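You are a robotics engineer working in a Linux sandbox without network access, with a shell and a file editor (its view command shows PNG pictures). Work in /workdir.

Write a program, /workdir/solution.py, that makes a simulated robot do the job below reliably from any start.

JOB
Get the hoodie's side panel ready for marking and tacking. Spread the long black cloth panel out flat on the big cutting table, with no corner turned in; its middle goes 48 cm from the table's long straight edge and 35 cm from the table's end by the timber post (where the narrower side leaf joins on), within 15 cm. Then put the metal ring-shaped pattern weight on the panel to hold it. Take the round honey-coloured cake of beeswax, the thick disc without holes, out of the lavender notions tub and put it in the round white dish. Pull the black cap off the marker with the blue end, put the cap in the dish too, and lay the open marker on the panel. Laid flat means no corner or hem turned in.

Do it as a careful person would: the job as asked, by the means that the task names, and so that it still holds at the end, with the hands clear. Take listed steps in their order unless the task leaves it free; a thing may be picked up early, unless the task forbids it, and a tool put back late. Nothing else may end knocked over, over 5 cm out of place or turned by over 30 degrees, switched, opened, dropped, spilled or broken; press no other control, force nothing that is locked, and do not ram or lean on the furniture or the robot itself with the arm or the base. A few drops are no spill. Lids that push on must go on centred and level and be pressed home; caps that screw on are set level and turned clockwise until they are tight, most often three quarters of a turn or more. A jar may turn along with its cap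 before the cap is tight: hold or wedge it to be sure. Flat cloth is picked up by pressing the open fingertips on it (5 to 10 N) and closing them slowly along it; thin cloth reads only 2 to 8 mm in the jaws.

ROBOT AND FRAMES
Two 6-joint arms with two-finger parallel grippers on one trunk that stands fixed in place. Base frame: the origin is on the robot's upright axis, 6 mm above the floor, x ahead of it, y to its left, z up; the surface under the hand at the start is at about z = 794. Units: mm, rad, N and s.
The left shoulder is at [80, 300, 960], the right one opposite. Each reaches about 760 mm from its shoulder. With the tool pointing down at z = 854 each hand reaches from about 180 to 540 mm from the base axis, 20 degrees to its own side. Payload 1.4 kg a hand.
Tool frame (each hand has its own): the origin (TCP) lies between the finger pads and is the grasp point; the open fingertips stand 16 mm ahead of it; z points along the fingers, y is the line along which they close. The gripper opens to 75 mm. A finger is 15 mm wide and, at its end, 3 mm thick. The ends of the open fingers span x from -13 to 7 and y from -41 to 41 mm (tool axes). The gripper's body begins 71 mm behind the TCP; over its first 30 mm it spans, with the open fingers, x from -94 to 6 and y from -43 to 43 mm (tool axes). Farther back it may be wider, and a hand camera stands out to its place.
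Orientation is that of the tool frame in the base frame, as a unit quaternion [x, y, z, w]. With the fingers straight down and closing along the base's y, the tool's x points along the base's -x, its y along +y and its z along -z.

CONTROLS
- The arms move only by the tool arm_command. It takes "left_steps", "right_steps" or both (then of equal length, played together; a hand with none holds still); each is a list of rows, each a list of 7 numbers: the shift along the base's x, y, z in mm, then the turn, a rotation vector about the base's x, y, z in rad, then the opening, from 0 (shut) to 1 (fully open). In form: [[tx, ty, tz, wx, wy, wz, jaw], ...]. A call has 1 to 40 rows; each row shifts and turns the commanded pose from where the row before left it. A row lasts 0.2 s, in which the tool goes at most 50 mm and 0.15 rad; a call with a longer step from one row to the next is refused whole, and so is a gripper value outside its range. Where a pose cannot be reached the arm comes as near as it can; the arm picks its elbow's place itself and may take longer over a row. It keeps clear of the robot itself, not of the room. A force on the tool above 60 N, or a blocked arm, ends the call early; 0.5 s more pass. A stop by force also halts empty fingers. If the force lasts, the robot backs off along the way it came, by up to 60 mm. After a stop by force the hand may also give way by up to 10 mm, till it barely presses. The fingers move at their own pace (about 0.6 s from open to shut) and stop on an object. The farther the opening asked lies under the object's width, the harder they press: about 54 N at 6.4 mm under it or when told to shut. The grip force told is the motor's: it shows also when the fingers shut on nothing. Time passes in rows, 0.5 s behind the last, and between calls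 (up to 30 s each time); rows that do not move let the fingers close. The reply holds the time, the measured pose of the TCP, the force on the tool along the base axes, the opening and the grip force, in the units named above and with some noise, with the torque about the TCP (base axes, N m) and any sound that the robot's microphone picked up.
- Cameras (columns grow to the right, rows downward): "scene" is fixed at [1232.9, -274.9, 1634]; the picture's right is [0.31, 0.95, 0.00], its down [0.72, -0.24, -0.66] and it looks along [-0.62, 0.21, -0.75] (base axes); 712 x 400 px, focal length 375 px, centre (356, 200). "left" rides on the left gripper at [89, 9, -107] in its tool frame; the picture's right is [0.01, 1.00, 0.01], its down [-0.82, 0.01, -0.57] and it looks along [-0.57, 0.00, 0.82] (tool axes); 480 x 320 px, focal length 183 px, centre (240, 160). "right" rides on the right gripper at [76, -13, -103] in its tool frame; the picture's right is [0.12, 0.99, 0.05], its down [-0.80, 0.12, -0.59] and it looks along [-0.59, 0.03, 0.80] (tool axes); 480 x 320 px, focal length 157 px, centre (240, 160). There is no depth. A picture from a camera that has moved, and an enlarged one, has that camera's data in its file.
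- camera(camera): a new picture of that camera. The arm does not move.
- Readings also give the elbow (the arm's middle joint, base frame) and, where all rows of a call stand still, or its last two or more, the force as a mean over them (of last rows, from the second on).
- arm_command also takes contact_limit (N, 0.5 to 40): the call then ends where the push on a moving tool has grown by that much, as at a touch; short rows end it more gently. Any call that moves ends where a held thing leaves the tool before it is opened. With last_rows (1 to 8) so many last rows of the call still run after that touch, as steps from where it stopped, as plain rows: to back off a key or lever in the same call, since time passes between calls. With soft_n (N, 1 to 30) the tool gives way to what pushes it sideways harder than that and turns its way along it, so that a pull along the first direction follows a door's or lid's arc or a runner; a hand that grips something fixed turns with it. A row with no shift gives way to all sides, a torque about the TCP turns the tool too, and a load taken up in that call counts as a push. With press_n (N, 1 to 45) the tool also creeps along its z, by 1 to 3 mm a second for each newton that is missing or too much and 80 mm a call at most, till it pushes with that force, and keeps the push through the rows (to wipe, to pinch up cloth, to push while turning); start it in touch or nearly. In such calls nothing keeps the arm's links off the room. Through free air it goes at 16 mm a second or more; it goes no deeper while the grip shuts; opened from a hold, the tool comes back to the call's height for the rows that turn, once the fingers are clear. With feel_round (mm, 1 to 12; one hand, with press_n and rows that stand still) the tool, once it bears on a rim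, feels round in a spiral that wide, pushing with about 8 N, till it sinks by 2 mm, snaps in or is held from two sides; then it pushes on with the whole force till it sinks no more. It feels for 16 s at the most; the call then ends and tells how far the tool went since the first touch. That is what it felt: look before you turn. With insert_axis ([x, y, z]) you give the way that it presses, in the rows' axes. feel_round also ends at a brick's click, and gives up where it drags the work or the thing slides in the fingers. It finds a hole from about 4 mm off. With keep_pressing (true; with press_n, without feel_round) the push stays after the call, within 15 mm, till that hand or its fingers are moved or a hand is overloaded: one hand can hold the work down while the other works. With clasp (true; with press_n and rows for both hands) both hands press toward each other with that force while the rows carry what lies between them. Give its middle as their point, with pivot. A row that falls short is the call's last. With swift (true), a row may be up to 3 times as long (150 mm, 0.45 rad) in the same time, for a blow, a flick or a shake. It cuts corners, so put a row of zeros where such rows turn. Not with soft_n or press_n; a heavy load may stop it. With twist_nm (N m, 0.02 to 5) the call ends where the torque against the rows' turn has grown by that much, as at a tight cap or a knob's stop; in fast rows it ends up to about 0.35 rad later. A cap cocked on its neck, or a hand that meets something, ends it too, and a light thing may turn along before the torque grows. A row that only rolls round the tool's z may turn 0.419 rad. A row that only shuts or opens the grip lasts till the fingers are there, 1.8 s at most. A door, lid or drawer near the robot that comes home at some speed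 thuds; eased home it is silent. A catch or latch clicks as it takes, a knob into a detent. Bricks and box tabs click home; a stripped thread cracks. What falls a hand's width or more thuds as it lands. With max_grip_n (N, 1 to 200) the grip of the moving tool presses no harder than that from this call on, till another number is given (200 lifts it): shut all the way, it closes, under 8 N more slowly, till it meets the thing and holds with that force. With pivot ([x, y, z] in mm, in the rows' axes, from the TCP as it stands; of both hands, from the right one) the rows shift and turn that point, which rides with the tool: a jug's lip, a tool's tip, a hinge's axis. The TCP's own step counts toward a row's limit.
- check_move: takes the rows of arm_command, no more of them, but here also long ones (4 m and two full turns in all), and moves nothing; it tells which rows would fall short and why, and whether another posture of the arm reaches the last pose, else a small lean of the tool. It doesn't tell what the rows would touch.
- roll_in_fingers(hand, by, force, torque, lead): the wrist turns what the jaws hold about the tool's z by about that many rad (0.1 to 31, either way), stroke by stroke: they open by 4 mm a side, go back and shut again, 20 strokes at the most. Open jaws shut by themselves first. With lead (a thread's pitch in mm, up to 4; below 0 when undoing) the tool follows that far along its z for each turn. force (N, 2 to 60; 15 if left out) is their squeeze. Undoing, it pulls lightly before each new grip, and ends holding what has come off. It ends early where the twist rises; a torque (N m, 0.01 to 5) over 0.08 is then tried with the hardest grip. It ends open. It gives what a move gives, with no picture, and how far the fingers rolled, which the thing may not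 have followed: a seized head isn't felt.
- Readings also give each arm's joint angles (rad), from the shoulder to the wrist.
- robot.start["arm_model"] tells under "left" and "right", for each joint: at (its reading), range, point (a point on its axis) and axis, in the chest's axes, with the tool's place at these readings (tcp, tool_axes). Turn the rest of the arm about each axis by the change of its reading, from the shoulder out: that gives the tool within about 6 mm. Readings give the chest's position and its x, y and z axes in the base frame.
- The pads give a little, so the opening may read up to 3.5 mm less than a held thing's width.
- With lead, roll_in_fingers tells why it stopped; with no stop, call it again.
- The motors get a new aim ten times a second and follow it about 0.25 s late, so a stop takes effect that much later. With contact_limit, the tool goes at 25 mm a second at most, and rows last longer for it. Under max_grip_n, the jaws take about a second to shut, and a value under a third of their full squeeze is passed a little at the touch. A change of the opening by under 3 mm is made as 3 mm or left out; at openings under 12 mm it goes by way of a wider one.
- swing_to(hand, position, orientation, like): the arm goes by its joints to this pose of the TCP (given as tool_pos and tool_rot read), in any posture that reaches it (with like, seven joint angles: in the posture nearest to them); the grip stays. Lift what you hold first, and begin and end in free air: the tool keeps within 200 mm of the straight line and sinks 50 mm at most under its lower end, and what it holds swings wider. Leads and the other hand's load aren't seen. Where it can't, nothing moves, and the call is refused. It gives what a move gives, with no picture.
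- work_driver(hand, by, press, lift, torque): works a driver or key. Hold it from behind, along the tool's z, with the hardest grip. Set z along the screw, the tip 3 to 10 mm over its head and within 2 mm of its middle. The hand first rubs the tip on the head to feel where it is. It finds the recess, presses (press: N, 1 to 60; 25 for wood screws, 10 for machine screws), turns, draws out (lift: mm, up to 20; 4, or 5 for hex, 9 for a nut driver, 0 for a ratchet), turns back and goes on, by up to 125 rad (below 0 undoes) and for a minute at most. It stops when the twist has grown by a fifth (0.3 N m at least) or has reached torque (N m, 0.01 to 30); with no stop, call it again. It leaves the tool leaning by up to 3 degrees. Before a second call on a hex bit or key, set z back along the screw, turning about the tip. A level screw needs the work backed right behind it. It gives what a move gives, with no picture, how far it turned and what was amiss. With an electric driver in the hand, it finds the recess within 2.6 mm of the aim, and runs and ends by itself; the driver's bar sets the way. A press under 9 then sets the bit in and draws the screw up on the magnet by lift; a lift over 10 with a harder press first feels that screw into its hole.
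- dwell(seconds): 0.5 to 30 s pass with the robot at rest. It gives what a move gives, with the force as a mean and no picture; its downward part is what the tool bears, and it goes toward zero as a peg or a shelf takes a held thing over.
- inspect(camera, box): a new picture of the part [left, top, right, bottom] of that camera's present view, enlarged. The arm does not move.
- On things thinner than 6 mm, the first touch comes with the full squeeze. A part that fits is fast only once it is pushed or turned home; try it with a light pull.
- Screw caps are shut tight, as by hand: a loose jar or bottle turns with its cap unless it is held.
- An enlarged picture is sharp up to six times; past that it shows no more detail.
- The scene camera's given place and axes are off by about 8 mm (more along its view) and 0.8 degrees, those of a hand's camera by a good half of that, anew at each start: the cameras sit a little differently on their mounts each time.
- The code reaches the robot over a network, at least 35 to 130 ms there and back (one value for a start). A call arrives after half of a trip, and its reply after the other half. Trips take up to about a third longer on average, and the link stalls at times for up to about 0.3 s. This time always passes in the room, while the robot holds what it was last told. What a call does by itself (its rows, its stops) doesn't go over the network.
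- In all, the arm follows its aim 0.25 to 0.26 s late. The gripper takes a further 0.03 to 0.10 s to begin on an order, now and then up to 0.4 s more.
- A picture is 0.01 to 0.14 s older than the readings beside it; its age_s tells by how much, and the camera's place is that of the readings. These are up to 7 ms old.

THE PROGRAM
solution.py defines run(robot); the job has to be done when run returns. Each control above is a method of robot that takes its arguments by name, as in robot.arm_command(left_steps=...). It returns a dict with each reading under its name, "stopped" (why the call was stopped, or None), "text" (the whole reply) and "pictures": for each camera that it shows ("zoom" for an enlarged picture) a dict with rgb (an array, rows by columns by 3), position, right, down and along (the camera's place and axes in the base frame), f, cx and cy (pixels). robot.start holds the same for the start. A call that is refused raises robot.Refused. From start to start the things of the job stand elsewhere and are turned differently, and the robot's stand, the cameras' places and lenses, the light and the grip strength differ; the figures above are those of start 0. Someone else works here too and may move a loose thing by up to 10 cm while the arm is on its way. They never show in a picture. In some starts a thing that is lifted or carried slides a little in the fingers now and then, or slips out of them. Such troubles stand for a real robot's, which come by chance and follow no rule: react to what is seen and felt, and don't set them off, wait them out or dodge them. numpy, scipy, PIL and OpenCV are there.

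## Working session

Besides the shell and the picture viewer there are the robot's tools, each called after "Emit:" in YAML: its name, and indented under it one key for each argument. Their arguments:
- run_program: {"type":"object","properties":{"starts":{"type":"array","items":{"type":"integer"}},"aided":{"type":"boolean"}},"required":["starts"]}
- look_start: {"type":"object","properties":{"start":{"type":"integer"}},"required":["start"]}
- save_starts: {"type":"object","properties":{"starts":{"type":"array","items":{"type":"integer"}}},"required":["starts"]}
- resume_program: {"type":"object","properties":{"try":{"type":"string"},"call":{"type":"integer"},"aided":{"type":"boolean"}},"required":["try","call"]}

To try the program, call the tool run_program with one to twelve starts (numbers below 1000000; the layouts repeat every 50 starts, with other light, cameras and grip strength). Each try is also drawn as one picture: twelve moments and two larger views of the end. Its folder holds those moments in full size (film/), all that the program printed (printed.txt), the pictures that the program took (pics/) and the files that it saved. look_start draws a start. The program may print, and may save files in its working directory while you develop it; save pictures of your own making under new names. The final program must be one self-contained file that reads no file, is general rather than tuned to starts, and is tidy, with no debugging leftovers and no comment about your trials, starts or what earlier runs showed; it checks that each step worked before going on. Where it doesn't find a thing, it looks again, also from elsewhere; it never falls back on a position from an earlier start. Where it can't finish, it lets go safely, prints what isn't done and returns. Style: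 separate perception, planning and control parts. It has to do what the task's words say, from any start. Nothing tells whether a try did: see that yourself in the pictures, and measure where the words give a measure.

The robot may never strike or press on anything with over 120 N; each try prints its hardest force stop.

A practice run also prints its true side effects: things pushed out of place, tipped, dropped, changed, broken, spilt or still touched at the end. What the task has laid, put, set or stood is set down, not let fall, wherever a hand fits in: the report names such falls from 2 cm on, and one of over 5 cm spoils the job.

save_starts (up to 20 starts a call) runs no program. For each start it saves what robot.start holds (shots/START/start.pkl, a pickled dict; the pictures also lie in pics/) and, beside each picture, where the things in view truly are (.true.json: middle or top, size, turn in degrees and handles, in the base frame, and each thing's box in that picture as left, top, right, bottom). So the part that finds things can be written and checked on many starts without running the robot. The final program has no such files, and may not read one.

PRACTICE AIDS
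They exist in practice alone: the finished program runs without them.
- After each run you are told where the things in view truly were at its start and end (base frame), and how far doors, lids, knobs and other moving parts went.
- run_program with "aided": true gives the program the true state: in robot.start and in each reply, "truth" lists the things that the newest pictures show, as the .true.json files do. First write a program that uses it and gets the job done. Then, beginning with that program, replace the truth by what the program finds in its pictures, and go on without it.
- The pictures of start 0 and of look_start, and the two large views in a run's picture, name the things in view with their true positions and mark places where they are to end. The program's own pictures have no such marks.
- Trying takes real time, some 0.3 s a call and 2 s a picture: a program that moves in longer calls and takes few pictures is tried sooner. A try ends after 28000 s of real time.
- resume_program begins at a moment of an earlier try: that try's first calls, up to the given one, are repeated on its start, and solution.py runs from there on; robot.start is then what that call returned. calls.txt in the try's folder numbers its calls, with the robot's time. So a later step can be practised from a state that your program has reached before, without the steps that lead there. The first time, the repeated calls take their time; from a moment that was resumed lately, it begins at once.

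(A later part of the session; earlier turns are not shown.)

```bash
                ("weighting the panel", self.weight_panel, lambda: self.is_on_panel(RING)),
                ("putting the beeswax in the dish", self.move_wax, lambda: self.is_in_dish(WAX)),
                ("pulling the cap off", self.pull_cap, lambda: self.uncapped),
                ("putting the cap in the dish", self.move_cap, lambda: self.is_in_dish(CAP)),
                ("laying the marker on the panel", self.lay_marker,
                 lambda: self.is_on_panel(MARKER)))

    def get_ready(self):
        bench = self.bench
        for arm in self.rig.arms:
            arm.jaw = MAX_OPENING
            arm.line(arm.chain.within_reach(arm.aim.raised_to(960)))
        bench.see_furniture()
        bench.see_panel()
        for arm in self.rig.arms:
            bench.calibrate(arm)
        bench.align_scene_camera()
        self.spread = bench.see_panel()
        self.goal = bench.find_goal()

    # ---- Checks

    def panel_miss(self):
        return norm(flat(self.bench.panel.middle - self.goal))

    def panel_is_flat(self):
        panel = self.bench.panel
        dbg('flat', panel.shortfall(self.spread).max(), panel.area / self.spread.area, 'miss', self.panel_miss(), 'goal', self.goal)
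        return panel.shortfall(self.spread).max() < 15 and panel.area > 0.88 * self.spread.area

    def panel_is_spread(self):
        self.bench.see_panel()
        return self.panel_is_flat() and self.panel_miss() < GOAL_TOLERANCE - 8

    def lying(self, kind):
        """The middle line of a thing as it lies, with the hands clear; None if it is held."""
        if any(arm.holds(kind) for arm in self.rig.arms):
            return None
        self.bench.park()
        return kind.spine(self.bench.locate(kind))

    def is_on_panel(self, kind):
        points = self.lying(kind)
        if points is None:
            return False
        outside = Obstacle(self.bench.see_panel().outline).aside(points)
        dbg('on panel', kind.name, outside)
        return np.median(outside) < -15 and outside.max() < 20

    def is_in_dish(self, kind):
        points = self.lying(kind)
        if points is None:
            return False
        off = norm(flat(points.mean(axis=0) - self.bench.locate(DISH).pos))
        dbg('in dish', kind.name, off)
        return off < DISH_RADIUS - kind.radius

    # ---- The panel

    def spread_panel(self):
        bench, arm = self.bench, self.right
        for kind in (RING, DISH, MARKER):
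            bench.locate(kind)
        panel = bench.see_panel()
        if self.panel_is_flat():
            way = plan_slide(arm.chain, panel, self.goal, bench.obstacles())
        else:
            way = plan_smoothing(arm.chain, panel, self.spread)
        self.drag(panel, need(way, "the hand cannot take the panel where it belongs"))

    def drag(self, panel, way):
        """Presses the open fingertips on the panel and takes it along."""
        bench, arm = self.bench, self.right
        arm.jaw = SLIDE_OPENING
        bench.park(self.left)
        bench.travel(arm, way[0].shifted(50 * UP))
        now = match_panel(self.rig.scene_view(), panel)
        need(now and norm(now.middle - panel.middle) < 20, "the panel is no longer where it was")
        need(arm.touch_down(way[0], 22, 35), "the fingers felt no table under the panel")
        bench.felt_table(arm)
        way = [pose.shifted((arm.pose.pos[2] - way[0].pos[2]) * UP) for pose in way]
        arm.push(way[:1], -7 * UP)
        arm.push(way[1:], -7 * UP + 1.5 * unit(flat(way[-1].pos - way[0].pos)))
        arm.lift_off(45)

    def weight_panel(self):
        arm = self.handler.fetch(RING, [self.right])
        self.handler.put_on_panel(arm, lambda panel: plan_ring_spot(
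            arm.chain, panel, arm.load.tilt, self.bench.obstacles()))

    # ---- The wax

    def reaching_dish(self, arms, tilt):
        """Those of the hands that reach into the dish."""
        dish = self.bench.locate(DISH).pos
        return [arm for arm in arms
                if plan_wax_spot(arm.chain, dish - 20 * UP, tilt, [SHOULDER_BAR])]

    def move_wax(self):
        """Sets the wax on the dish's floor, a little to one side to leave room for the cap."""
        def plan_spot(dish):
            away = unit(flat(dish.pos - self.left.chain.foot))
            return plan_wax_spot(arm.chain, dish.pos + 5 * away - (DISH_HEIGHT - DISH_FLOOR) * UP,
                                 arm.load.tilt, self.bench.obstacles(WAX, DISH))

        arm = self.handler.fetch(WAX, self.reaching_dish([self.right, self.left], WAX_TILT))
        self.handler.put_in_dish(arm, plan_spot, 25)

    # ---- The marker

    def pull_cap(self):
        holder, puller = self.handler.fetch(MARKER, [self.right], plan_marker_grasp), self.left
        self.bench.travel(holder, Meeting.barrel)
        holder.settle(Meeting.barrel, 3)
        self.grip_cap()
        start = puller.pose
        self.uncapped = need(self.rig.pull_apart(puller, holder, Meeting.to_tip),
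                             "the cap does not come off")
        puller.line(start.shifted(25 * Meeting.to_tip))

    def grip_cap(self):
        """Finds the held marker's cap from several sides, and grips it."""
        arm, views = self.left, []
        arm.jaw = CAP_OPENING
        lookouts = [Pose.putting(arm.camera, place, Meeting.looking)
                    for place in Meeting.camera_places]
        self.bench.travel(arm, lookouts[0].shifted([-30, 60, 0]))
        for lookout in lookouts:
            arm.move(lookout, 20)
            views.append(self.rig.hand_view(arm, mask_other=False))
        cap = find_held_cap(views, Meeting.place, Meeting.to_tip)
        need(cap is not None, "the cap is not to be seen on the held marker")
        grasp = Meeting.cap.shifted(cap - Meeting.place)
        before = grasp.shifted(grasp.rot @ [-25, 0, -28])
        arm.move(before.shifted(35 * UP), 20)
        arm.move(before)
        arm.settle(grasp)
        arm.grip(Load(CAP, grasp.local(CAP.spine(Sighting(cap, Meeting.to_tip))), 35 * DEG))
        DEVSHOT(self)

    def move_cap(self):
        bench = self.bench
        bench.park(self.right)
        wax_offset = bench.things[WAX].pos - bench.things[DISH].pos
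        arm = self.handler.fetch(CAP, self.reaching_dish([self.left, self.right], CAP_TILT))
        self.handler.put_in_dish(arm, lambda dish: plan_cap_spot(
            arm.chain, dish.pos, dish.pos + wax_offset, arm.load.spine,
            bench.obstacles(WAX, DISH)), -2)

    def lay_marker(self):
        arm = self.handler.fetch(MARKER, [self.right], plan_marker_grasp)
        self.bench.park(self.left)
        self.handler.put_on_panel(arm, lambda panel: plan_marker_spot(
            arm.chain, panel, self.bench.obstacles()))

    # ---- When something goes wrong

    def attempt(self, name, do, done):
        """Does a step until it is seen to be done; tells whether it is."""
        for tried in range(ATTEMPTS):
            try:
                if tried and done():
                    return True
                do()
                if done():
                    return True
                print(f"{name}: not right yet")
            except Trouble as trouble:
                print(f"{name}: {trouble}")
                self.get_clear()
        return False

    def get_clear(self):
        """After a trouble: parts the hands if both are at the marker, and lifts them clear."""
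        self.uncapped |= self.rig.heard_pop
        with suppress(Trouble):
            self.rig.rest()
        with suppress(Trouble):
            if self.right.holds(MARKER) and not self.uncapped:
                self.rig.play({arm: [arm.pose] for arm in self.rig.arms})
                if norm(self.left.pose.pos - Meeting.place) < 80:
                    self.left.open_to(CAP_OPENING)
                    self.left.line(self.left.pose.shifted(self.left.pose.rot @ [-35, 0, -45]))
        for arm in self.rig.arms:
            with suppress(Trouble):
                if arm.pose.pos[2] < self.bench.table_z + 50:
                    arm.lift_off(50)

    def finish(self):
        """Sets down whatever is still held, and takes the hands clear."""
        for arm in self.rig.arms:
            with suppress(Trouble):
                if arm.load:
                    self.handler.put_aside(arm)
                self.bench.park(arm)


def run(robot):
    job = Job(robot)
    steps = job.steps()
    left_over = list(itertools.dropwhile(lambda step: job.attempt(*step), steps))
    job.finish()
    if left_over:
        print("Not done: " + ", ".join(name for name, _, _ in left_over))
E
python3 - <<'E'
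s=open('/workdir/dev/wrap.py').read()
s=s.replace("_run=globals().get('run')","""for _k in ('RING','WAX','DISH','MARKER','CAP'): globals()[_k]=globals()[_k]._replace(find=globals()[globals()[_k].find.__name__])
def DEVSHOT(job):
    job.rig.robot.camera(camera='right'); job.rig.robot.inspect(camera='left', box=[140, 120, 340, 300])
    pulls={job.left:Meeting.to_tip,job.right:-Meeting.to_tip}; most=min(a.chain.strength(a.aim,Meeting.to_tip) for a in pulls); st={}
    for a,p in pulls.items():
        w=[a.chain.pushing(a.aim,f*p) for f in np.linspace(0,most*1.2,13)]
        st[a.name+'_steps']=[[*map(float,[*(y.pos-x.pos),*turn_of(y.rot@x.rot.T),0])] for x,y in zip(w,w[1:])]
    dbg('CHECK',most,job.rig.robot.check_move(**st)['text'][:300])
_run=globals().get('run')""")
open('/workdir/dev/wrap.py','w').write(s)
E
sed -i 's/^import itertools$/import itertools\nfrom contextlib import suppress/' src/10_base.py; ./build.sh dev/none.py; python3 -m pyflakes dev/sol.py 2>&1 | head; cd /tmp && python3 -c "
import runpy; runpy.run_path('/workdir/solution.py')"
```

```text
python3.13: No module named pyflakes
```

```bash
cd /workdir && wc -l src/*.py && cat src/10_base.py src/20_view.py
```

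```text
  268 src/10_base.py
  133 src/20_view.py
  355 src/30_find.py
  269 src/40_plan.py
  236 src/50_control.py
  532 src/60_job.py
 1793 total
"""Gets a hoodie's side panel ready for marking and tacking, with a two-armed robot.

The panel is slid flat to its place and weighted with the ring, the beeswax goes into the dish,
and the marker is uncapped: its cap goes into the dish, the open marker onto the panel.

Parts: geometry and robot model, perception, planning, control, and the job itself.
Lengths are in mm, angles in rad and forces in N, all in the robot's base frame.
"""
import itertools
from contextlib import suppress
from dataclasses import dataclass, replace
from typing import Callable, NamedTuple

import cv2
import numpy as np
from scipy import ndimage
from scipy.optimize import least_squares
from scipy.spatial.transform import Rotation

DEG = np.pi / 180
UP = np.array([0.0, 0.0, 1.0])

# What the job asks for.
GOAL_FROM_EDGE, GOAL_FROM_END, GOAL_TOLERANCE = 480.0, 350.0, 150.0

# Nominal sizes of the furniture and the things.
TABLE_Z = 794.0
LEAF_WIDTH = 480.0
PANEL_LENGTH, PANEL_WIDTH = 337.0, 112.0
RING_RADIUS, RING_HOLE, RING_HEIGHT = 31.0, 10.5, 8.0
WAX_RADIUS, WAX_TOP_RADIUS, WAX_HEIGHT = 22.0, 20.8, 16.0
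DISH_RADIUS, DISH_HEIGHT, DISH_FLOOR = 58.5, 36.0, 7.0
TUB_HEIGHT, TUB_FLOOR = 52.0, 4.0
MARKER_RADIUS, MARKER_LENGTH, CAP_RADIUS, CAP_LENGTH = 7.5, 127.0, 8.0, 38.0
BAND_TO_END, BAND_TO_CAP = 9.0, 90.0      # from the middle of the marker's blue band
BAND_HEIGHT = 12.0                        # of what shows of that band, over the table


# ======================================================================================
# Geometry and robot model
# ======================================================================================

def norm(vector):
    return float(np.linalg.norm(vector))


def unit(vector):
    return np.asarray(vector, float) / norm(vector)


def flat(vector):
    """The horizontal part of a vector, or of an array of vectors."""
    return np.asarray(vector, float) * [1, 1, 0]


def at_height(point, z):
    return flat(point) + z * UP


def degrees(*angles):
    return np.array(angles, float) * DEG


def heading(yaw):
    return np.array([np.cos(yaw), np.sin(yaw), 0.0])


COMPASS = np.array([heading(yaw) for yaw in np.arange(0, 360, 7.5) * DEG])


def yaw_of(vector):
    return float(np.arctan2(vector[1], vector[0]))


def wrap(angle, period=2 * np.pi):
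    return (angle + period / 2) % period - period / 2


def turn(rotation_vector):
    return cv2.Rodrigues(np.asarray(rotation_vector, float))[0]


def turn_of(matrix):
    return Rotation.from_matrix(matrix).as_rotvec()


def angle_about(axis, start, end):
    """The signed angle about a unit axis from one vector to another."""
    return float(np.arctan2(np.linalg.det([axis, start, end]),
                            start @ end - (start @ axis) * (end @ axis)))


def attitude(yaw, tilt=0.0, roll=0.0):
    """Tool axes for fingers that point down, tilted toward the heading and rolled about it.

    The hand's camera is then behind the fingers and looks along the heading.
    """
    return turn(yaw * UP) @ turn([roll, 0, 0]) @ turn([0, -tilt, 0]) @ np.diag([-1.0, 1.0, -1.0])


def tilt_of(rot):
    return float(np.arccos(-rot[2, 2]))


class Pose(NamedTuple):
    """Where the TCP is and how the tool's axes lie."""
    pos: np.ndarray
    rot: np.ndarray

    @classmethod
    def putting(cls, tool_point, place, rot):
        """The pose in which a point of the tool lies at a place."""
        return cls(place - rot @ tool_point, rot)

    def shifted(self, shift):
        return Pose(self.pos + shift, self.rot)

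    def raised_to(self, z):
        return Pose(at_height(self.pos, max(z, self.pos[2])), self.rot)

    def carry(self, tool_points):
        return self.pos + tool_points @ self.rot.T

    def local(self, points):
        return (points - self.pos) @ self.rot

    def line_to(self, end, pace):
        """Poses along the straight way to another pose, at most `pace` apart."""
        shift, twist = end.pos - self.pos, turn_of(end.rot @ self.rot.T)
        count = int(max(norm(shift) / pace, norm(twist) / 0.12)) + 1
        return [Pose(self.pos + part * shift, turn(part * twist) @ self.rot)
                for part in np.arange(1, count + 1) / count]


def box(xs, ys, zs):
    return np.array(list(itertools.product(xs, ys, zs)), float)


MAX_OPENING = 75.0
FINGERTIP = 16.0                          # how far the fingertips stand ahead of the TCP
# Cross-sections of a finger in the tool frame: z, least x, greatest x, thickness.
FINGER_SECTIONS = ((16, -5, 6, 2.5), (-11, -30, 6, 9), (-34, -52, 6, 17), (-50, -97, 6, 24),
                   (-66, -97, 6, 24))


def finger_parts(opening, side):
    """The convex pieces of one finger (side -1 or 1), as corner points in the tool frame."""
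    sections = [box((back, front), (side * opening / 2, side * (opening / 2 + thick)), (z,))
                for z, back, front, thick in FINGER_SECTIONS]
    return [np.vstack(pair) for pair in zip(sections, sections[1:])]


def hand_parts(opening):
    """The convex pieces of a hand without its camera."""
    return [*finger_parts(opening, -1), *finger_parts(opening, 1),
            box((-97, 6), (-46, 46), (-58, -86)), box((-90, -14), (-30, 30), (-86, -135)),
            box((-120, 0), (-45, 45), (-135, -200))]


CAMERA_PARTS = [box((74, 106), (-24, 24), (-100, -130)), box((-14, 80), (-14, 14), (-116, -130))]
JOINT_STIFFNESS = np.array([80e3, 80e3, 80e3, 10e3, 10e3, 10e3])      # N mm per rad
JOINT_GIVE = 0.46                         # a joint much farther behind its aim counts as blocked


def edge_points(parts, count=5):
    """Points along all edges and diagonals of convex parts."""
    return np.vstack([np.linspace(a, b, count) for part in parts
                      for a, b in itertools.combinations(part, 2)])


def hand_points(opening):
    return np.unique(edge_points(hand_parts(opening) + CAMERA_PARTS).round(1), axis=0)


class Chain:
    """Kinematics of one arm: a yaw joint, three pitch joints, a side joint and a roll joint."""

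    def __init__(self, model, chest):
        self.used = [i for i, axis in enumerate(model["axis"]) if np.any(axis)]
        self.rest, self.limits, points, axes = (np.array(model[key], float)[self.used]
                                                for key in ("at", "range", "point", "axis"))
        self.points = points + chest
        self.axes = axes / np.linalg.norm(axes, axis=1, keepdims=True)
        self.tcp = np.array(model["tcp"]) + chest
        self.tool = Rotation.from_matrix(np.transpose(model["tool_axes"])).as_matrix()
        along = (self.points[4] - self.points[5]) @ self.axes[5]
        self.wrist = self.points[5] + along * self.axes[5]
        self.foot = self.points[0]

    def links(self, joints):
        """The joints' points and axes, the TCP and the tool's axes at these joint angles."""
        rot, shift, points, axes = np.eye(3), np.zeros(3), [], []
        for point, axis, angle in zip(self.points, self.axes, joints - self.rest):
            points.append(rot @ point + shift)
            axes.append(rot @ axis)
            rot = rot @ turn(axis * angle)
            shift = points[-1] - rot @ point
        return np.array(points), np.array(axes), rot @ self.tcp + shift, rot @ self.tool

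    def pose(self, joints):
        return Pose(*self.links(joints)[2:])

    def jacobian(self, joints):
        points, axes, tcp, _ = self.links(joints)
        return np.hstack([np.cross(axes, tcp - points), axes]).T

    def reaches(self, *poses):
        """Whether all these poses can be taken with some room left in every joint."""
        return all(self.solve(pose, 0.06) is not None for pose in poses)

    def within_reach(self, pose):
        """The pose itself, or the nearest reachable one toward the middle of the arm's range."""
        middle = self.foot + 330 * unit(flat(pose.pos - self.foot))
        way = Pose(at_height(middle, min(pose.pos[2], 990)), pose.rot)
        return next((p for p in [pose, *pose.line_to(way, 3)] if self.reaches(p)), None)

    def swing(self, start, end, pace):
        """Poses along the way by the joints from one pose to another; None if out of reach."""
        first, last = self.solve(start), self.solve(end)
        if first is None or last is None:
            return None
        poses = [start]
        count = int(max(norm(last - first) / 0.1, 1.2 * norm(end.pos - start.pos) / pace)) + 1
        for joints in np.linspace(first, last, count + 1)[1:]:
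            poses += poses[-1].line_to(self.pose(joints), pace)
        return poses[1:]

    def strength(self, pose, direction):
        """The greatest force with which the hand can push that way from this pose."""
        give = direction @ self.jacobian(self.solve(pose))[:3] / JOINT_STIFFNESS
        return JOINT_GIVE / abs(give).max()

    def pushing(self, pose, force):
        """The pose to ask for, so that the soft joints rest in this pose under this push."""
        joints = self.solve(pose)
        if joints is None:
            return None
        return self.pose(joints + force @ self.jacobian(joints)[:3] / JOINT_STIFFNESS)

    def solve(self, pose, margin=0.0):
        """Elbow-up joint angles for a tool pose, or None if it is out of reach."""
        pos, rot = pose
        _, shoulder, elbow, forearm_end = self.points[:4]
        yaw_axis, pitch_axis, _, _, side_axis, roll_axis = self.axes
        wrist = pos + rot @ self.tool.T @ (self.wrist - self.tcp)
        yaw = angle_about(yaw_axis, self.wrist - self.foot, wrist - self.foot)
        undo = turn(-yaw * yaw_axis)
        wrist, change = self.foot + undo @ (wrist - self.foot), undo @ rot @ self.tool.T

        side_at_rest = angle_about(side_axis, pitch_axis, roll_axis)
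        spread = np.arccos(np.clip(pitch_axis @ change @ roll_axis, -1, 1))
        side = np.copysign(spread, side_at_rest) - side_at_rest
        swung = turn(side * side_axis)
        pitch = angle_about(pitch_axis, swung @ roll_axis, change @ roll_axis)
        pitched = turn(pitch * pitch_axis)
        roll = angle_about(roll_axis, side_axis, swung.T @ pitched.T @ change @ side_axis)

        span = wrist - pitched @ (self.wrist - forearm_end) - shoulder
        upper, fore = elbow - shoulder, forearm_end - elbow
        cosine = (span @ span - upper @ upper - fore @ fore) / (2 * norm(upper) * norm(fore))
        if abs(cosine) > np.cos(5 * margin):
            return None
        bend = np.arccos(cosine) - angle_about(pitch_axis, upper, fore)
        lift = angle_about(pitch_axis, upper + turn(bend * pitch_axis) @ fore, span)
        joints = self.rest + [yaw, lift, bend, pitch - lift - bend, side, roll]
        inside = (joints > self.limits[:, 0] + margin) & (joints < self.limits[:, 1] - margin)
        return joints if inside.all() else None


# ======================================================================================
# Perception: cameras and plan views
# ======================================================================================

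@dataclass
class View:
    """A picture with its camera; `hidden` marks the pixels that the robot itself covers."""
    rgb: np.ndarray
    origin: np.ndarray
    axes: np.ndarray                      # columns: right, down, along
    focal: float
    centre: np.ndarray
    hidden: np.ndarray

    @classmethod
    def of(cls, picture):
        rgb = np.asarray(picture["rgb"], np.float32)
        axes = np.column_stack([picture[key] for key in ("right", "down", "along")])
        return cls(rgb, np.array(picture["position"], float), axes, picture["f"],
                   np.array([picture["cx"], picture["cy"]]) - 0.5,
                   np.zeros(rgb.shape[:2], np.uint8))

    def moved(self, pivot, rotation, shift):
        """The same picture, with its camera turned about a pivot and shifted."""
        return replace(self, origin=pivot + rotation @ (self.origin - pivot) + shift,
                       axes=rotation @ self.axes)

    def depth(self, points):
        return (points - self.origin) @ self.axes[:, 2]

    def project(self, points):
        local = (points - self.origin) @ self.axes
        return self.centre + self.focal * local[..., :2] / np.maximum(local[..., 2:], 1.0)

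    def on_plane(self, pixels, z):
        """Where the rays through these pixels meet the horizontal plane at height z."""
        rays = (pixels - self.centre) / self.focal @ self.axes[:, :2].T + self.axes[:, 2]
        return self.origin + rays * ((z - self.origin[2]) / rays[..., 2])[..., None]

    def hide(self, parts, margin):
        """Marks convex parts as covering the picture, with a margin in mm around them."""
        for part in parts:
            ahead = part[self.depth(part) > 8]
            if len(ahead) >= 3:
                outline = cv2.convexHull(self.project(ahead).astype(np.int32))
                pad = margin * self.focal / self.depth(ahead).max()
                cv2.fillConvexPoly(self.hidden, outline, 1)
                cv2.polylines(self.hidden, [outline], True, 1, int(min(2 * pad + 1, 200)))


class Plan:
    """A view redrawn from straight above; it is true to scale for things at its height.

    Rows run along the heading `yaw`, columns to the left of it. Colours are relative to the
    table's white.
    """

    def __init__(self, view, middle, half_size, step, yaw=0.0):
        self.step = step
        self.axes = np.array([heading(yaw), heading(yaw + np.pi / 2)])
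        half_size = np.broadcast_to(half_size, 2)
        self.corner = np.asarray(middle, float) - half_size @ self.axes
        self.points = self.world(np.stack(np.indices((2 * half_size / step).astype(int) + 1), -1))
        pixels = np.clip(view.project(self.points), -9, 9999).astype(np.float32)
        blur = 0.35 * step * view.focal / max(norm(middle - view.origin), 1.0)
        rgb = cv2.remap(cv2.GaussianBlur(view.rgb, (0, 0), blur), pixels, None, cv2.INTER_LINEAR,
                        borderMode=cv2.BORDER_REPLICATE)
        covered = cv2.remap(view.hidden, pixels, None, cv2.INTER_NEAREST, borderValue=1)
        self.seen = (covered == 0) & (view.depth(self.points) > 10)
        sample = rgb[self.seen] if self.seen.any() else rgb.reshape(-1, 3)
        paleness = sample.min(axis=1)
        white = np.median(sample[paleness >= np.percentile(paleness, 75)], axis=0)
        self.rgb = (rgb + 4) / (white + 4)
        self.grey = self.rgb.mean(axis=2)

    def world(self, cells):
        return self.corner + self.step * np.asarray(cells, float) @ self.axes

    def cells(self, points):
        return (points - self.corner) @ self.axes.T / self.step

    def sample(self, layer, points):
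        """A layer's values under points in the base frame."""
        cells = np.moveaxis(self.cells(np.atleast_2d(points)), -1, 0)
        return ndimage.map_coordinates(np.asarray(layer, float), cells, order=1, mode="nearest")

    def fill(self, points):
        """The cells within the convex outline of points in the base frame."""
        mask = np.zeros(self.seen.shape, np.uint8)
        corners = self.cells(points)[:, ::-1].round().astype(np.int32)
        return cv2.fillConvexPoly(mask, cv2.convexHull(corners), 1) > 0

    def smooth(self, layer, size):
        return cv2.GaussianBlur(layer.astype(np.float32), (0, 0), size / self.step)

    def disc(self, radius):
        width = 2 * int(round(radius / self.step)) + 1
        return cv2.getStructuringElement(cv2.MORPH_ELLIPSE, (width, width))

    def morph(self, mask, operation, radius):
        return cv2.morphologyEx(mask.astype(np.uint8), operation, self.disc(radius)) > 0

    def tint(self, first, second):
        """The log ratio of two colour channels, damped in the dark."""
        rgb = self.smooth(self.rgb, 1.0) + 0.03
        return np.log(rgb[..., first] / rgb[..., second])

    def blobs(self, mask, least_area):
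        """The mask's connected parts of at least this area, the largest first."""
        count, labels, stats, _ = cv2.connectedComponentsWithStats(mask.astype(np.uint8))
        areas = stats[:, cv2.CC_STAT_AREA] * self.step ** 2
        return [labels == i for i in sorted(range(1, count), key=lambda i: -areas[i])
                if areas[i] >= least_area]

    def outline(self, mask):
        contours, _ = cv2.findContours(mask.astype(np.uint8), cv2.RETR_EXTERNAL,
                                       cv2.CHAIN_APPROX_NONE)
        return self.world(max(contours, key=len)[:, 0, ::-1])

    def edge_field(self):
        """Edges as complex numbers: twice the angle of their normal, and a strength up to 1.

        Whether an edge runs from dark to bright or the other way makes no difference.
        """
        image = self.smooth(np.log(self.rgb + 0.1), max(0.8, 0.6 * self.step))
        along, across = np.gradient(image, self.step, axis=(0, 1))
        field = ((along + 1j * across) ** 2).mean(axis=2)
        power = (along ** 2 + across ** 2).mean(axis=2)
        clear = self.morph(self.seen, cv2.MORPH_ERODE, 2 * self.step)
        noise = 6 * np.percentile(power[clear], 30) if clear.any() else 1.0
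        return clear * field / (power + noise + 0.006 ** 2)
```

```bash
cd /workdir && cat src/30_find.py
```

```text
# ======================================================================================
# Perception: finding the things
# ======================================================================================

RED, GREEN, BLUE = range(3)
WORK_MIDDLE, WORK_HALF_SIZE = np.array([540.0, -100.0, 0.0]), (420, 640)
HEIGHT_DOUBT = 25.0                       # how far a thing may lie off its expected height


@dataclass
class Edge:
    """The table's long straight edge: a point on it and the way into the table."""
    point: np.ndarray
    inward: np.ndarray

    def goal(self, end):
        """Where the panel's middle belongs, given a point on the table's end."""
        along = np.cross(UP, self.inward)
        return (self.point + GOAL_FROM_EDGE * self.inward
                + ((end - self.point) @ along - GOAL_FROM_END) * along)


@dataclass
class Panel:
    middle: np.ndarray
    yaw: float                            # of the long side, pointing away from the robot
    length: float
    area: float
    outline: np.ndarray

    def moved(self, middle, yaw):
        outline = middle + (self.outline - self.middle) @ turn((yaw - self.yaw) * UP).T
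        return replace(self, middle=middle, yaw=yaw, outline=outline)

    def shortfall(self, spread):
        """For each way of the compass, how far its hem falls short of the spread panel's."""
        spread = spread.moved(self.middle, self.yaw)
        return (spread.outline @ COMPASS.T).max(axis=0) - (self.outline @ COMPASS.T).max(axis=0)


@dataclass
class Sighting:
    """Where a thing was seen: the middle of its top, or of the marker's blue band."""
    pos: np.ndarray
    axis: np.ndarray = None               # of a long thing; on the marker, toward its tip
    capped: bool = False


def plan_for(view, z, near=None, reach=140.0):
    """A plan at height z: of the whole work area, or a finer one around a place."""
    if near is None:
        return Plan(view, at_height(WORK_MIDDLE, z), WORK_HALF_SIZE, 2.0)
    return Plan(view, at_height(near, z), reach, 1.0)


def black_mask(plan):
    return plan.seen & (plan.smooth(plan.grey, plan.step / 2) < 0.42)


def tub_mask(plan):
    """The cells that the lavender tub covers."""
    lavender = plan.seen & (plan.tint(BLUE, RED) > 0.2) & (plan.rgb[..., BLUE] > 0.27)
    lavender &= (plan.tint(BLUE, GREEN) > 0.16) & (plan.grey < 0.85)
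    lavender = plan.morph(plan.morph(lavender, cv2.MORPH_OPEN, 3), cv2.MORPH_CLOSE, 8)
    mask = np.zeros(lavender.shape, np.uint8)
    for blob in plan.blobs(lavender, 1500)[:1]:
        cv2.fillConvexPoly(mask, cv2.convexHull(cv2.findNonZero(blob.astype(np.uint8))), 1)
    return mask > 0


def find_tub(view, table_z):
    """The outline of the tub's rim, or None."""
    plan = Plan(view, at_height(WORK_MIDDLE, table_z + TUB_HEIGHT), WORK_HALF_SIZE, 3.0)
    mask = tub_mask(plan)
    return plan.outline(mask) if mask.sum() * plan.step ** 2 > 60000 else None


def find_long_edge(view, table_z):
    """The table's long straight edge, which faces the robot, or None."""
    plan = Plan(view, np.array([260, -100, table_z]), (220, 600), 2.0)
    grey = plan.smooth(plan.rgb.min(axis=2), 2.0)
    usable = plan.morph(plan.seen & ~tub_mask(plan), cv2.MORPH_ERODE, 8)
    rise = np.gradient(grey, axis=0) * usable * (np.roll(grey, -4, axis=0) > 0.5)
    crest = (rise > 0.04) & (rise == ndimage.maximum_filter1d(rise, 9, axis=0))
    crest[[0, -1]] = False
    rows, columns = np.nonzero(crest)
    if len(rows) < 100:
        return None
    before, top, after = (rise[rows + k, columns] for k in (-1, 0, 1))
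    rows = rows + 0.5 * (before - after) / (before - 2 * top + after - 1e-9)
    points = plan.world(np.column_stack([rows, columns]))
    best = np.zeros(len(points), bool)
    for yaw in np.arange(-20, 20, 0.4) * DEG:
        offsets = points @ heading(yaw)
        counts = np.bincount(((offsets - offsets.min()) / 3).astype(int))
        close = abs(offsets - offsets.min() - 3 * counts.argmax() - 1.5) < 3
        best = max(best, close, key=np.sum)
    if best.sum() < 100:
        return None
    inward = line_normal(points[best])
    return Edge(at_height(inward * (points[best].mean(axis=0) @ inward), table_z), inward)


def line_normal(points):
    """The horizontal normal, pointing away from the robot, of the line through the points."""
    normal = np.linalg.svd((points - points.mean(axis=0))[:, :2], full_matrices=False)[2][1]
    return np.append(normal * np.sign(normal[0]), 0.0)


def find_table_end(view, edge):
    """A point on the piece of the table's end that stands out beyond the side leaf, or None."""
    plan = Plan(view, edge.point + (LEAF_WIDTH + 100) * edge.inward, (100, 600), 2.0,
                yaw_of(edge.inward))
    pale = plan.seen & (plan.smooth(plan.rgb.min(axis=2), 2.0) > 0.58)
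    pale = plan.morph(pale & (plan.tint(BLUE, RED) < 0.15), cv2.MORPH_OPEN, 10)
    gap = plan.seen & ~pale & (plan.tint(BLUE, RED) < 0.15)
    ends = []
    for row in np.flatnonzero(pale.any(axis=1)):
        last = np.flatnonzero(pale[row])[-1]
        if gap[row, last + 2:last + 12].sum() == 10 and pale[row, last - 20:last].sum() == 20:
            ends.append((row, last + 0.5))
    ends = np.reshape(ends, (-1, 2))
    straight = max((ends[abs(ends[:, 1] - column) <= 2] for column in ends[:, 1]), key=len,
                   default=ends)
    return plan.world(straight.mean(axis=0)) if len(straight) * plan.step >= 36 else None


def panel_mask(plan):
    """The cells of the black panel, whole or in part, with what lies on it; or None."""
    black = plan.morph(black_mask(plan) & ~tub_mask(plan), cv2.MORPH_OPEN, 4)
    for blob in plan.blobs(plan.morph(black, cv2.MORPH_CLOSE, 13), 0.35 * PANEL_LENGTH * PANEL_WIDTH):
        blob = ndimage.binary_fill_holes(blob)
        short, long = sorted(cv2.minAreaRect(cv2.findNonZero(blob.astype(np.uint8)))[1])
        around = plan.morph(blob, cv2.MORPH_DILATE, 14) & ~plan.morph(blob, cv2.MORPH_DILATE, 8)
        on_white = np.mean((plan.grey[around] > 0.5) & plan.seen[around]) > 0.5
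        fits = short * plan.step < 1.9 * PANEL_WIDTH and long * plan.step < 1.3 * PANEL_LENGTH
        if fits and on_white and np.median(plan.grey[blob]) < 0.27:
            return blob
    return None


def find_panel(view, table_z):
    """The panel, if the view shows all of it."""
    plan = plan_for(view, table_z + 1)
    mask = panel_mask(plan)
    if mask is None or np.mean(~plan.seen[plan.morph(mask, cv2.MORPH_GRADIENT, 4)]) > 0.02:
        return None
    points = plan.points[mask]
    middle = points.mean(axis=0)
    yaw = wrap(yaw_of(line_normal(points)) + 70 * DEG, np.pi) + 20 * DEG
    length = np.sqrt(12) * np.std(points @ heading(yaw))
    return Panel(middle, yaw, length, mask.sum() * plan.step ** 2, plan.outline(mask))


def match_panel(view, panel):
    """A known panel, moved to fit the part of it that a close view shows; or None."""
    best_score, best = 0.0, None
    for yaw in panel.yaw + np.arange(-12, 13, 2) * DEG:
        plan = Plan(view, panel.middle, (300, 200), 2.0, yaw)
        shape = np.zeros(plan.seen.shape, np.uint8)
        outline = plan.cells(panel.moved(panel.middle, yaw).outline)
        cv2.fillPoly(shape, [outline[:, ::-1].round().astype(np.int32)], 1)
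        hem = plan.morph(shape, cv2.MORPH_GRADIENT, 24) * (2.0 * shape - 1)
        hem = hem[50:-50, 50:-50].astype(np.float32)
        rays = view.origin - plan.points
        steepness = rays[..., 2] / np.linalg.norm(rays, axis=2)
        signed = plan.seen * (2.0 * black_mask(plan) - 1) * steepness ** 2
        scores = cv2.matchTemplate(signed.astype(np.float32), hem, cv2.TM_CCORR) / abs(hem).sum()
        scores = plan.smooth(scores, 5)
        if scores.max() > best_score:
            shift = np.array(np.unravel_index(scores.argmax(), scores.shape)) - 50
            best_score = scores.max()
            best = panel.moved(panel.middle + plan.step * shift @ plan.axes, yaw)
    return best if best_score > 0.08 else None


def find_other_cloth(view, panel):
    """Outlines of the other black pieces on the table."""
    plan = plan_for(view, panel.middle[2])
    black = plan.morph(black_mask(plan) & ~tub_mask(plan), cv2.MORPH_OPEN, 12)
    return [plan.outline(blob) for blob in plan.blobs(black, 1200)
            if blob.sum() * plan.step ** 2 < 0.4 * panel.area]


def circle_score(plan, field, radius, slack):
    """For each cell, how fully a circle of this radius around it is drawn by edges (0 to 1)."""
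    half = int((radius + 3 * slack) / plan.step) + 1
    rows, columns = np.mgrid[-half:half + 1, -half:half + 1] * plan.step
    weight = np.exp(-0.5 * ((np.hypot(rows, columns) - radius) / slack) ** 2)
    kernel = weight / weight.sum() * np.exp(2j * np.arctan2(columns, rows))
    return sum(cv2.filter2D(part(field).astype(np.float32), -1, part(kernel).astype(np.float32),
                            borderType=cv2.BORDER_CONSTANT) for part in (np.real, np.imag))


def best_circle(view, plan, score_at, least):
    """The best round thing in a plan, or None if its score is under `least`.

    A thing that looks too large is nearer than the plan's height, so a close view also tells
    how high it lies. `score_at` gives the scores of all cells for an apparent scale.
    """
    steps = int(np.clip(HEIGHT_DOUBT / (view.origin[2] - plan.corner[2]), 0, 0.25) / 0.02) + 1
    scales = np.exp(0.02 * np.arange(-steps, steps + 1))
    scores = np.array([score_at(scale) for scale in scales])
    if scores.max() < least:
        return None
    cell = np.unravel_index(scores.argmax(), scores.shape)[1:]
    close = np.linalg.norm(plan.points - plan.points[cell], axis=2) < 5
    weights = np.maximum(scores[:, close] - 0.8 * scores.max(), 0) ** 2
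    place = np.average(plan.points[close], axis=0, weights=weights.sum(axis=0))
    scale = np.average(scales, weights=weights.sum(axis=1)) if steps > 6 else 1.0
    return Sighting(view.origin + (place - view.origin) / scale)


def find_ring(view, z, near=None):
    """The ring weight. It mirrors the room, so only its shape is used."""
    plan = plan_for(view, z, near)
    field = plan.edge_field() * ~tub_mask(plan)

    def score_at(scale):
        rim = np.maximum(circle_score(plan, field, scale * (RING_RADIUS - 0.3), 1.0), 0)
        hole = np.maximum(circle_score(plan, field, scale * RING_HOLE, 0.8), 0)
        return np.cbrt(rim * rim * hole)
    return best_circle(view, plan, score_at, 0.4)


def find_dish(view, z, near=None):
    """The white dish, by its rim."""
    plan = plan_for(view, z, near, 180.0)
    field = plan.edge_field()
    white = (plan.smooth((plan.rgb.min(axis=2) > 0.4) | ~plan.seen, 30) > 0.6) & ~tub_mask(plan)
    return best_circle(
        view, plan, lambda scale: white * circle_score(plan, field, scale * DISH_RADIUS, 1.3), 0.33)


def find_wax(view, z, near=None):
    """The beeswax: a plain honey-coloured disc. Its axis points to a bulky neighbour, if any."""
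    plan = plan_for(view, z, near)
    warm, yellow = plan.tint(RED, GREEN), plan.tint(GREEN, BLUE)
    honey = plan.seen & (warm + yellow > 0.2) & (yellow > 0.09) & (warm > 0) & (warm < 0.4)
    face = plan.disc(WAX_RADIUS - 5).astype(np.float32)
    plain = cv2.filter2D(honey.astype(np.float32), -1, face / face.sum()) > 0.8
    field = plan.edge_field()
    wax = best_circle(
        view, plan, lambda scale: plain * circle_score(plan, field, scale * WAX_TOP_RADIUS, 0.8), 0.4)
    if wax:
        around = np.arange(32, 56, 4)[:, None, None] * COMPASS
        points = view.on_plane(view.project(wax.pos), z) + around
        bulk = plan.morph(plan.seen & (warm + yellow > -0.12), cv2.MORPH_OPEN, 10)
        toward = plan.sample(bulk, points).mean(axis=0) @ COMPASS / len(COMPASS)
        wax.axis = unit(toward) if norm(toward) > 0.08 else None
    return wax


def find_marker(view, z, near=None):
    """The lying marker with the blue end: a blue band with a white barrel running from it."""
    plan = plan_for(view, z, near, 200.0)
    blue = plan.seen & (plan.tint(BLUE, RED) > 0.3) & (plan.tint(BLUE, GREEN) > 0.17)
    blue &= (plan.rgb[..., BLUE] > 0.3) & ~plan.morph(tub_mask(plan), cv2.MORPH_DILATE, 8)
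    field, blueness = plan.edge_field(), plan.tint(BLUE, RED) - 0.25
    yaws = np.arange(0, 360, 1.0) * DEG
    axes = np.array([heading(yaw) for yaw in yaws])

    def strip(layer, band, start, end, aside=0.0):
        """The layer's mean along a stretch of the marker, for each way that it might point."""
        points = band + np.linspace(start, end, 16)[:, None, None] * axes
        return plan.sample(layer, points + aside * np.cross(UP, axes)).mean(axis=0)

    best_score, best = 0.4, None
    for blob in plan.blobs(blue, 40)[:12]:
        if blob.sum() * plan.step ** 2 > 700:
            continue
        band = np.average(plan.points[blob], axis=0, weights=blueness[blob])
        sides = np.mean([np.max([-strip(field.real, band, 12, 80, side * aside) * np.cos(2 * yaws)
                                 - strip(field.imag, band, 12, 80, side * aside) * np.sin(2 * yaws)
                                 for aside in (7, 8.5, 10)], axis=0) for side in (-1, 1)], axis=0)
        white = strip((plan.grey > 0.35) | ~plan.seen, band, 15, 78)
        cap = np.mean([strip(black_mask(plan), band, BAND_TO_CAP + 6, BAND_TO_CAP + 28, aside)
                       for aside in (-7, -4, 0, 4, 7)], axis=0)
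        beside = np.mean([strip(black_mask(plan), band, BAND_TO_CAP, BAND_TO_CAP + 20, aside)
                          for aside in (-16, -13, 13, 16)], axis=0)
        score = (sides + np.maximum(cap - beside, 0)) * (white > 0.85)
        score = ndimage.gaussian_filter1d(score, 1.0, mode="wrap")
        way = score.argmax()
        if score[way] > best_score:
            best_score, best = score[way], Sighting(band, axes[way], cap[way] - beside[way] > 0.55)
    return best


def find_cap(view, z, near=None):
    """The marker's cap: a black stub that stands out from pale surroundings."""
    plan = plan_for(view, z, near)
    black, stubs = plan.morph(black_mask(plan), cv2.MORPH_CLOSE, 2), []
    for blob in plan.blobs(plan.morph(black, cv2.MORPH_OPEN, 4), 230):
        around = plan.morph(blob, cv2.MORPH_DILATE, 8) & ~plan.morph(blob, cv2.MORPH_DILATE, 4)
        if blob.sum() * plan.step ** 2 < 1700 and np.mean(plan.grey[around] > 0.42) > 0.75:
            points = plan.points[blob]
            stubs.append(Sighting(points.mean(axis=0), np.cross(UP, line_normal(points))))
    expected = WORK_MIDDLE if near is None else near
    return min(stubs, key=lambda stub: norm(flat(stub.pos - expected)), default=None)


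def find_held_cap(views, expected, axis):
    """The middle of the cap on a marker that is held in the air near a place, or None.

    It is the place at which all the views show a black cap on a white barrel, of which one or
    the other stands out from whatever lies behind.
    """
    places = expected + box(*[np.arange(-45, 46, 1.5)] * 3)
    across = unit(np.cross(axis, UP))
    rim = expected + CAP_RADIUS * COMPASS[:, :2] @ [across, np.cross(axis, across)]
    scores = np.zeros(len(places))
    for view in views:
        way = unit(view.origin - expected)
        facing = view.moved(expected, turn(np.arccos(way[2]) * unit(np.cross(way, UP))), 0)
        plan = Plan(facing, expected, 90, 1.0)
        cap, barrel = (plan.fill(facing.on_plane(view.project(np.vstack(
            [rim + end * CAP_LENGTH * axis for end in ends])), expected[2]))
            for ends in ((0.5, -0.5), (-0.5, -1.5)))
        marker = cap | barrel
        around_cap, around_barrel = (plan.morph(part, cv2.MORPH_DILATE, 6) & ~marker
                                     for part in (cap, barrel))
        pattern = sum(weight * part / max(part.sum(), 1) for weight, part in (
            (1, cap), (-0.7, around_cap), (-1, marker & ~cap), (0.7, around_barrel)))
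        fit = plan.smooth(cv2.filter2D(black_mask(plan).astype(np.float32), -1, pattern), 1.5)
        scores += plan.sample(fit, facing.on_plane(view.project(places), expected[2]))
    dbg('held cap', scores.max() / len(views), places[scores.argmax()] - expected)
    return places[scores.argmax()] if scores.max() > 0.45 * len(views) else None


def find_fingertip(view, tip, root):
    """The pixel of a dark fingertip against a pale background, near where it should be."""
    guess, per_mm = view.project(tip), view.focal / view.depth(tip)
    pixels = np.stack(np.indices(view.hidden.shape)[::-1], -1)
    window = np.linalg.norm(pixels - guess, axis=2) < 17 * per_mm
    grey = cv2.GaussianBlur(view.rgb.mean(axis=2), (0, 0), 0.2 * per_mm)
    dark, pale = np.percentile(grey[window], [1, 60])
    labels, count = ndimage.label(window & (grey < 0.6 * dark + 0.4 * pale))
    if pale < 1.6 * dark or count == 0:
        return None
    finger = pixels[labels == 1 + np.bincount(labels.ravel())[1:].argmax()]
    ahead = finger @ unit(guess - view.project(root)) / per_mm
    wedge_area = np.sum(ahead > ahead.max() - 6) / per_mm ** 2
    return finger[ahead > ahead.max() - 1].mean(axis=0) if 15 < wedge_area < 45 else None


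def find_camera_shift(view, opening):
    """How far a hand's camera sits from its given place; the view is in the tool frame."""
    tips = np.array([[6.0, side * (opening / 2 + 1.2), FINGERTIP] for side in (-1, 1)])
    pixels = [find_fingertip(view, tip, tip * [0, 1.1, -0.7]) for tip in tips]
    if any(pixel is None for pixel in pixels):
        return None
    fit = least_squares(lambda shift: (view.project(tips - shift) - pixels).ravel(), np.zeros(3))
    miss = norm(fit.fun) * view.depth(tips[0]) / view.focal
    return fit.x if miss < 1.5 and norm(fit.x) < 20 else None
```

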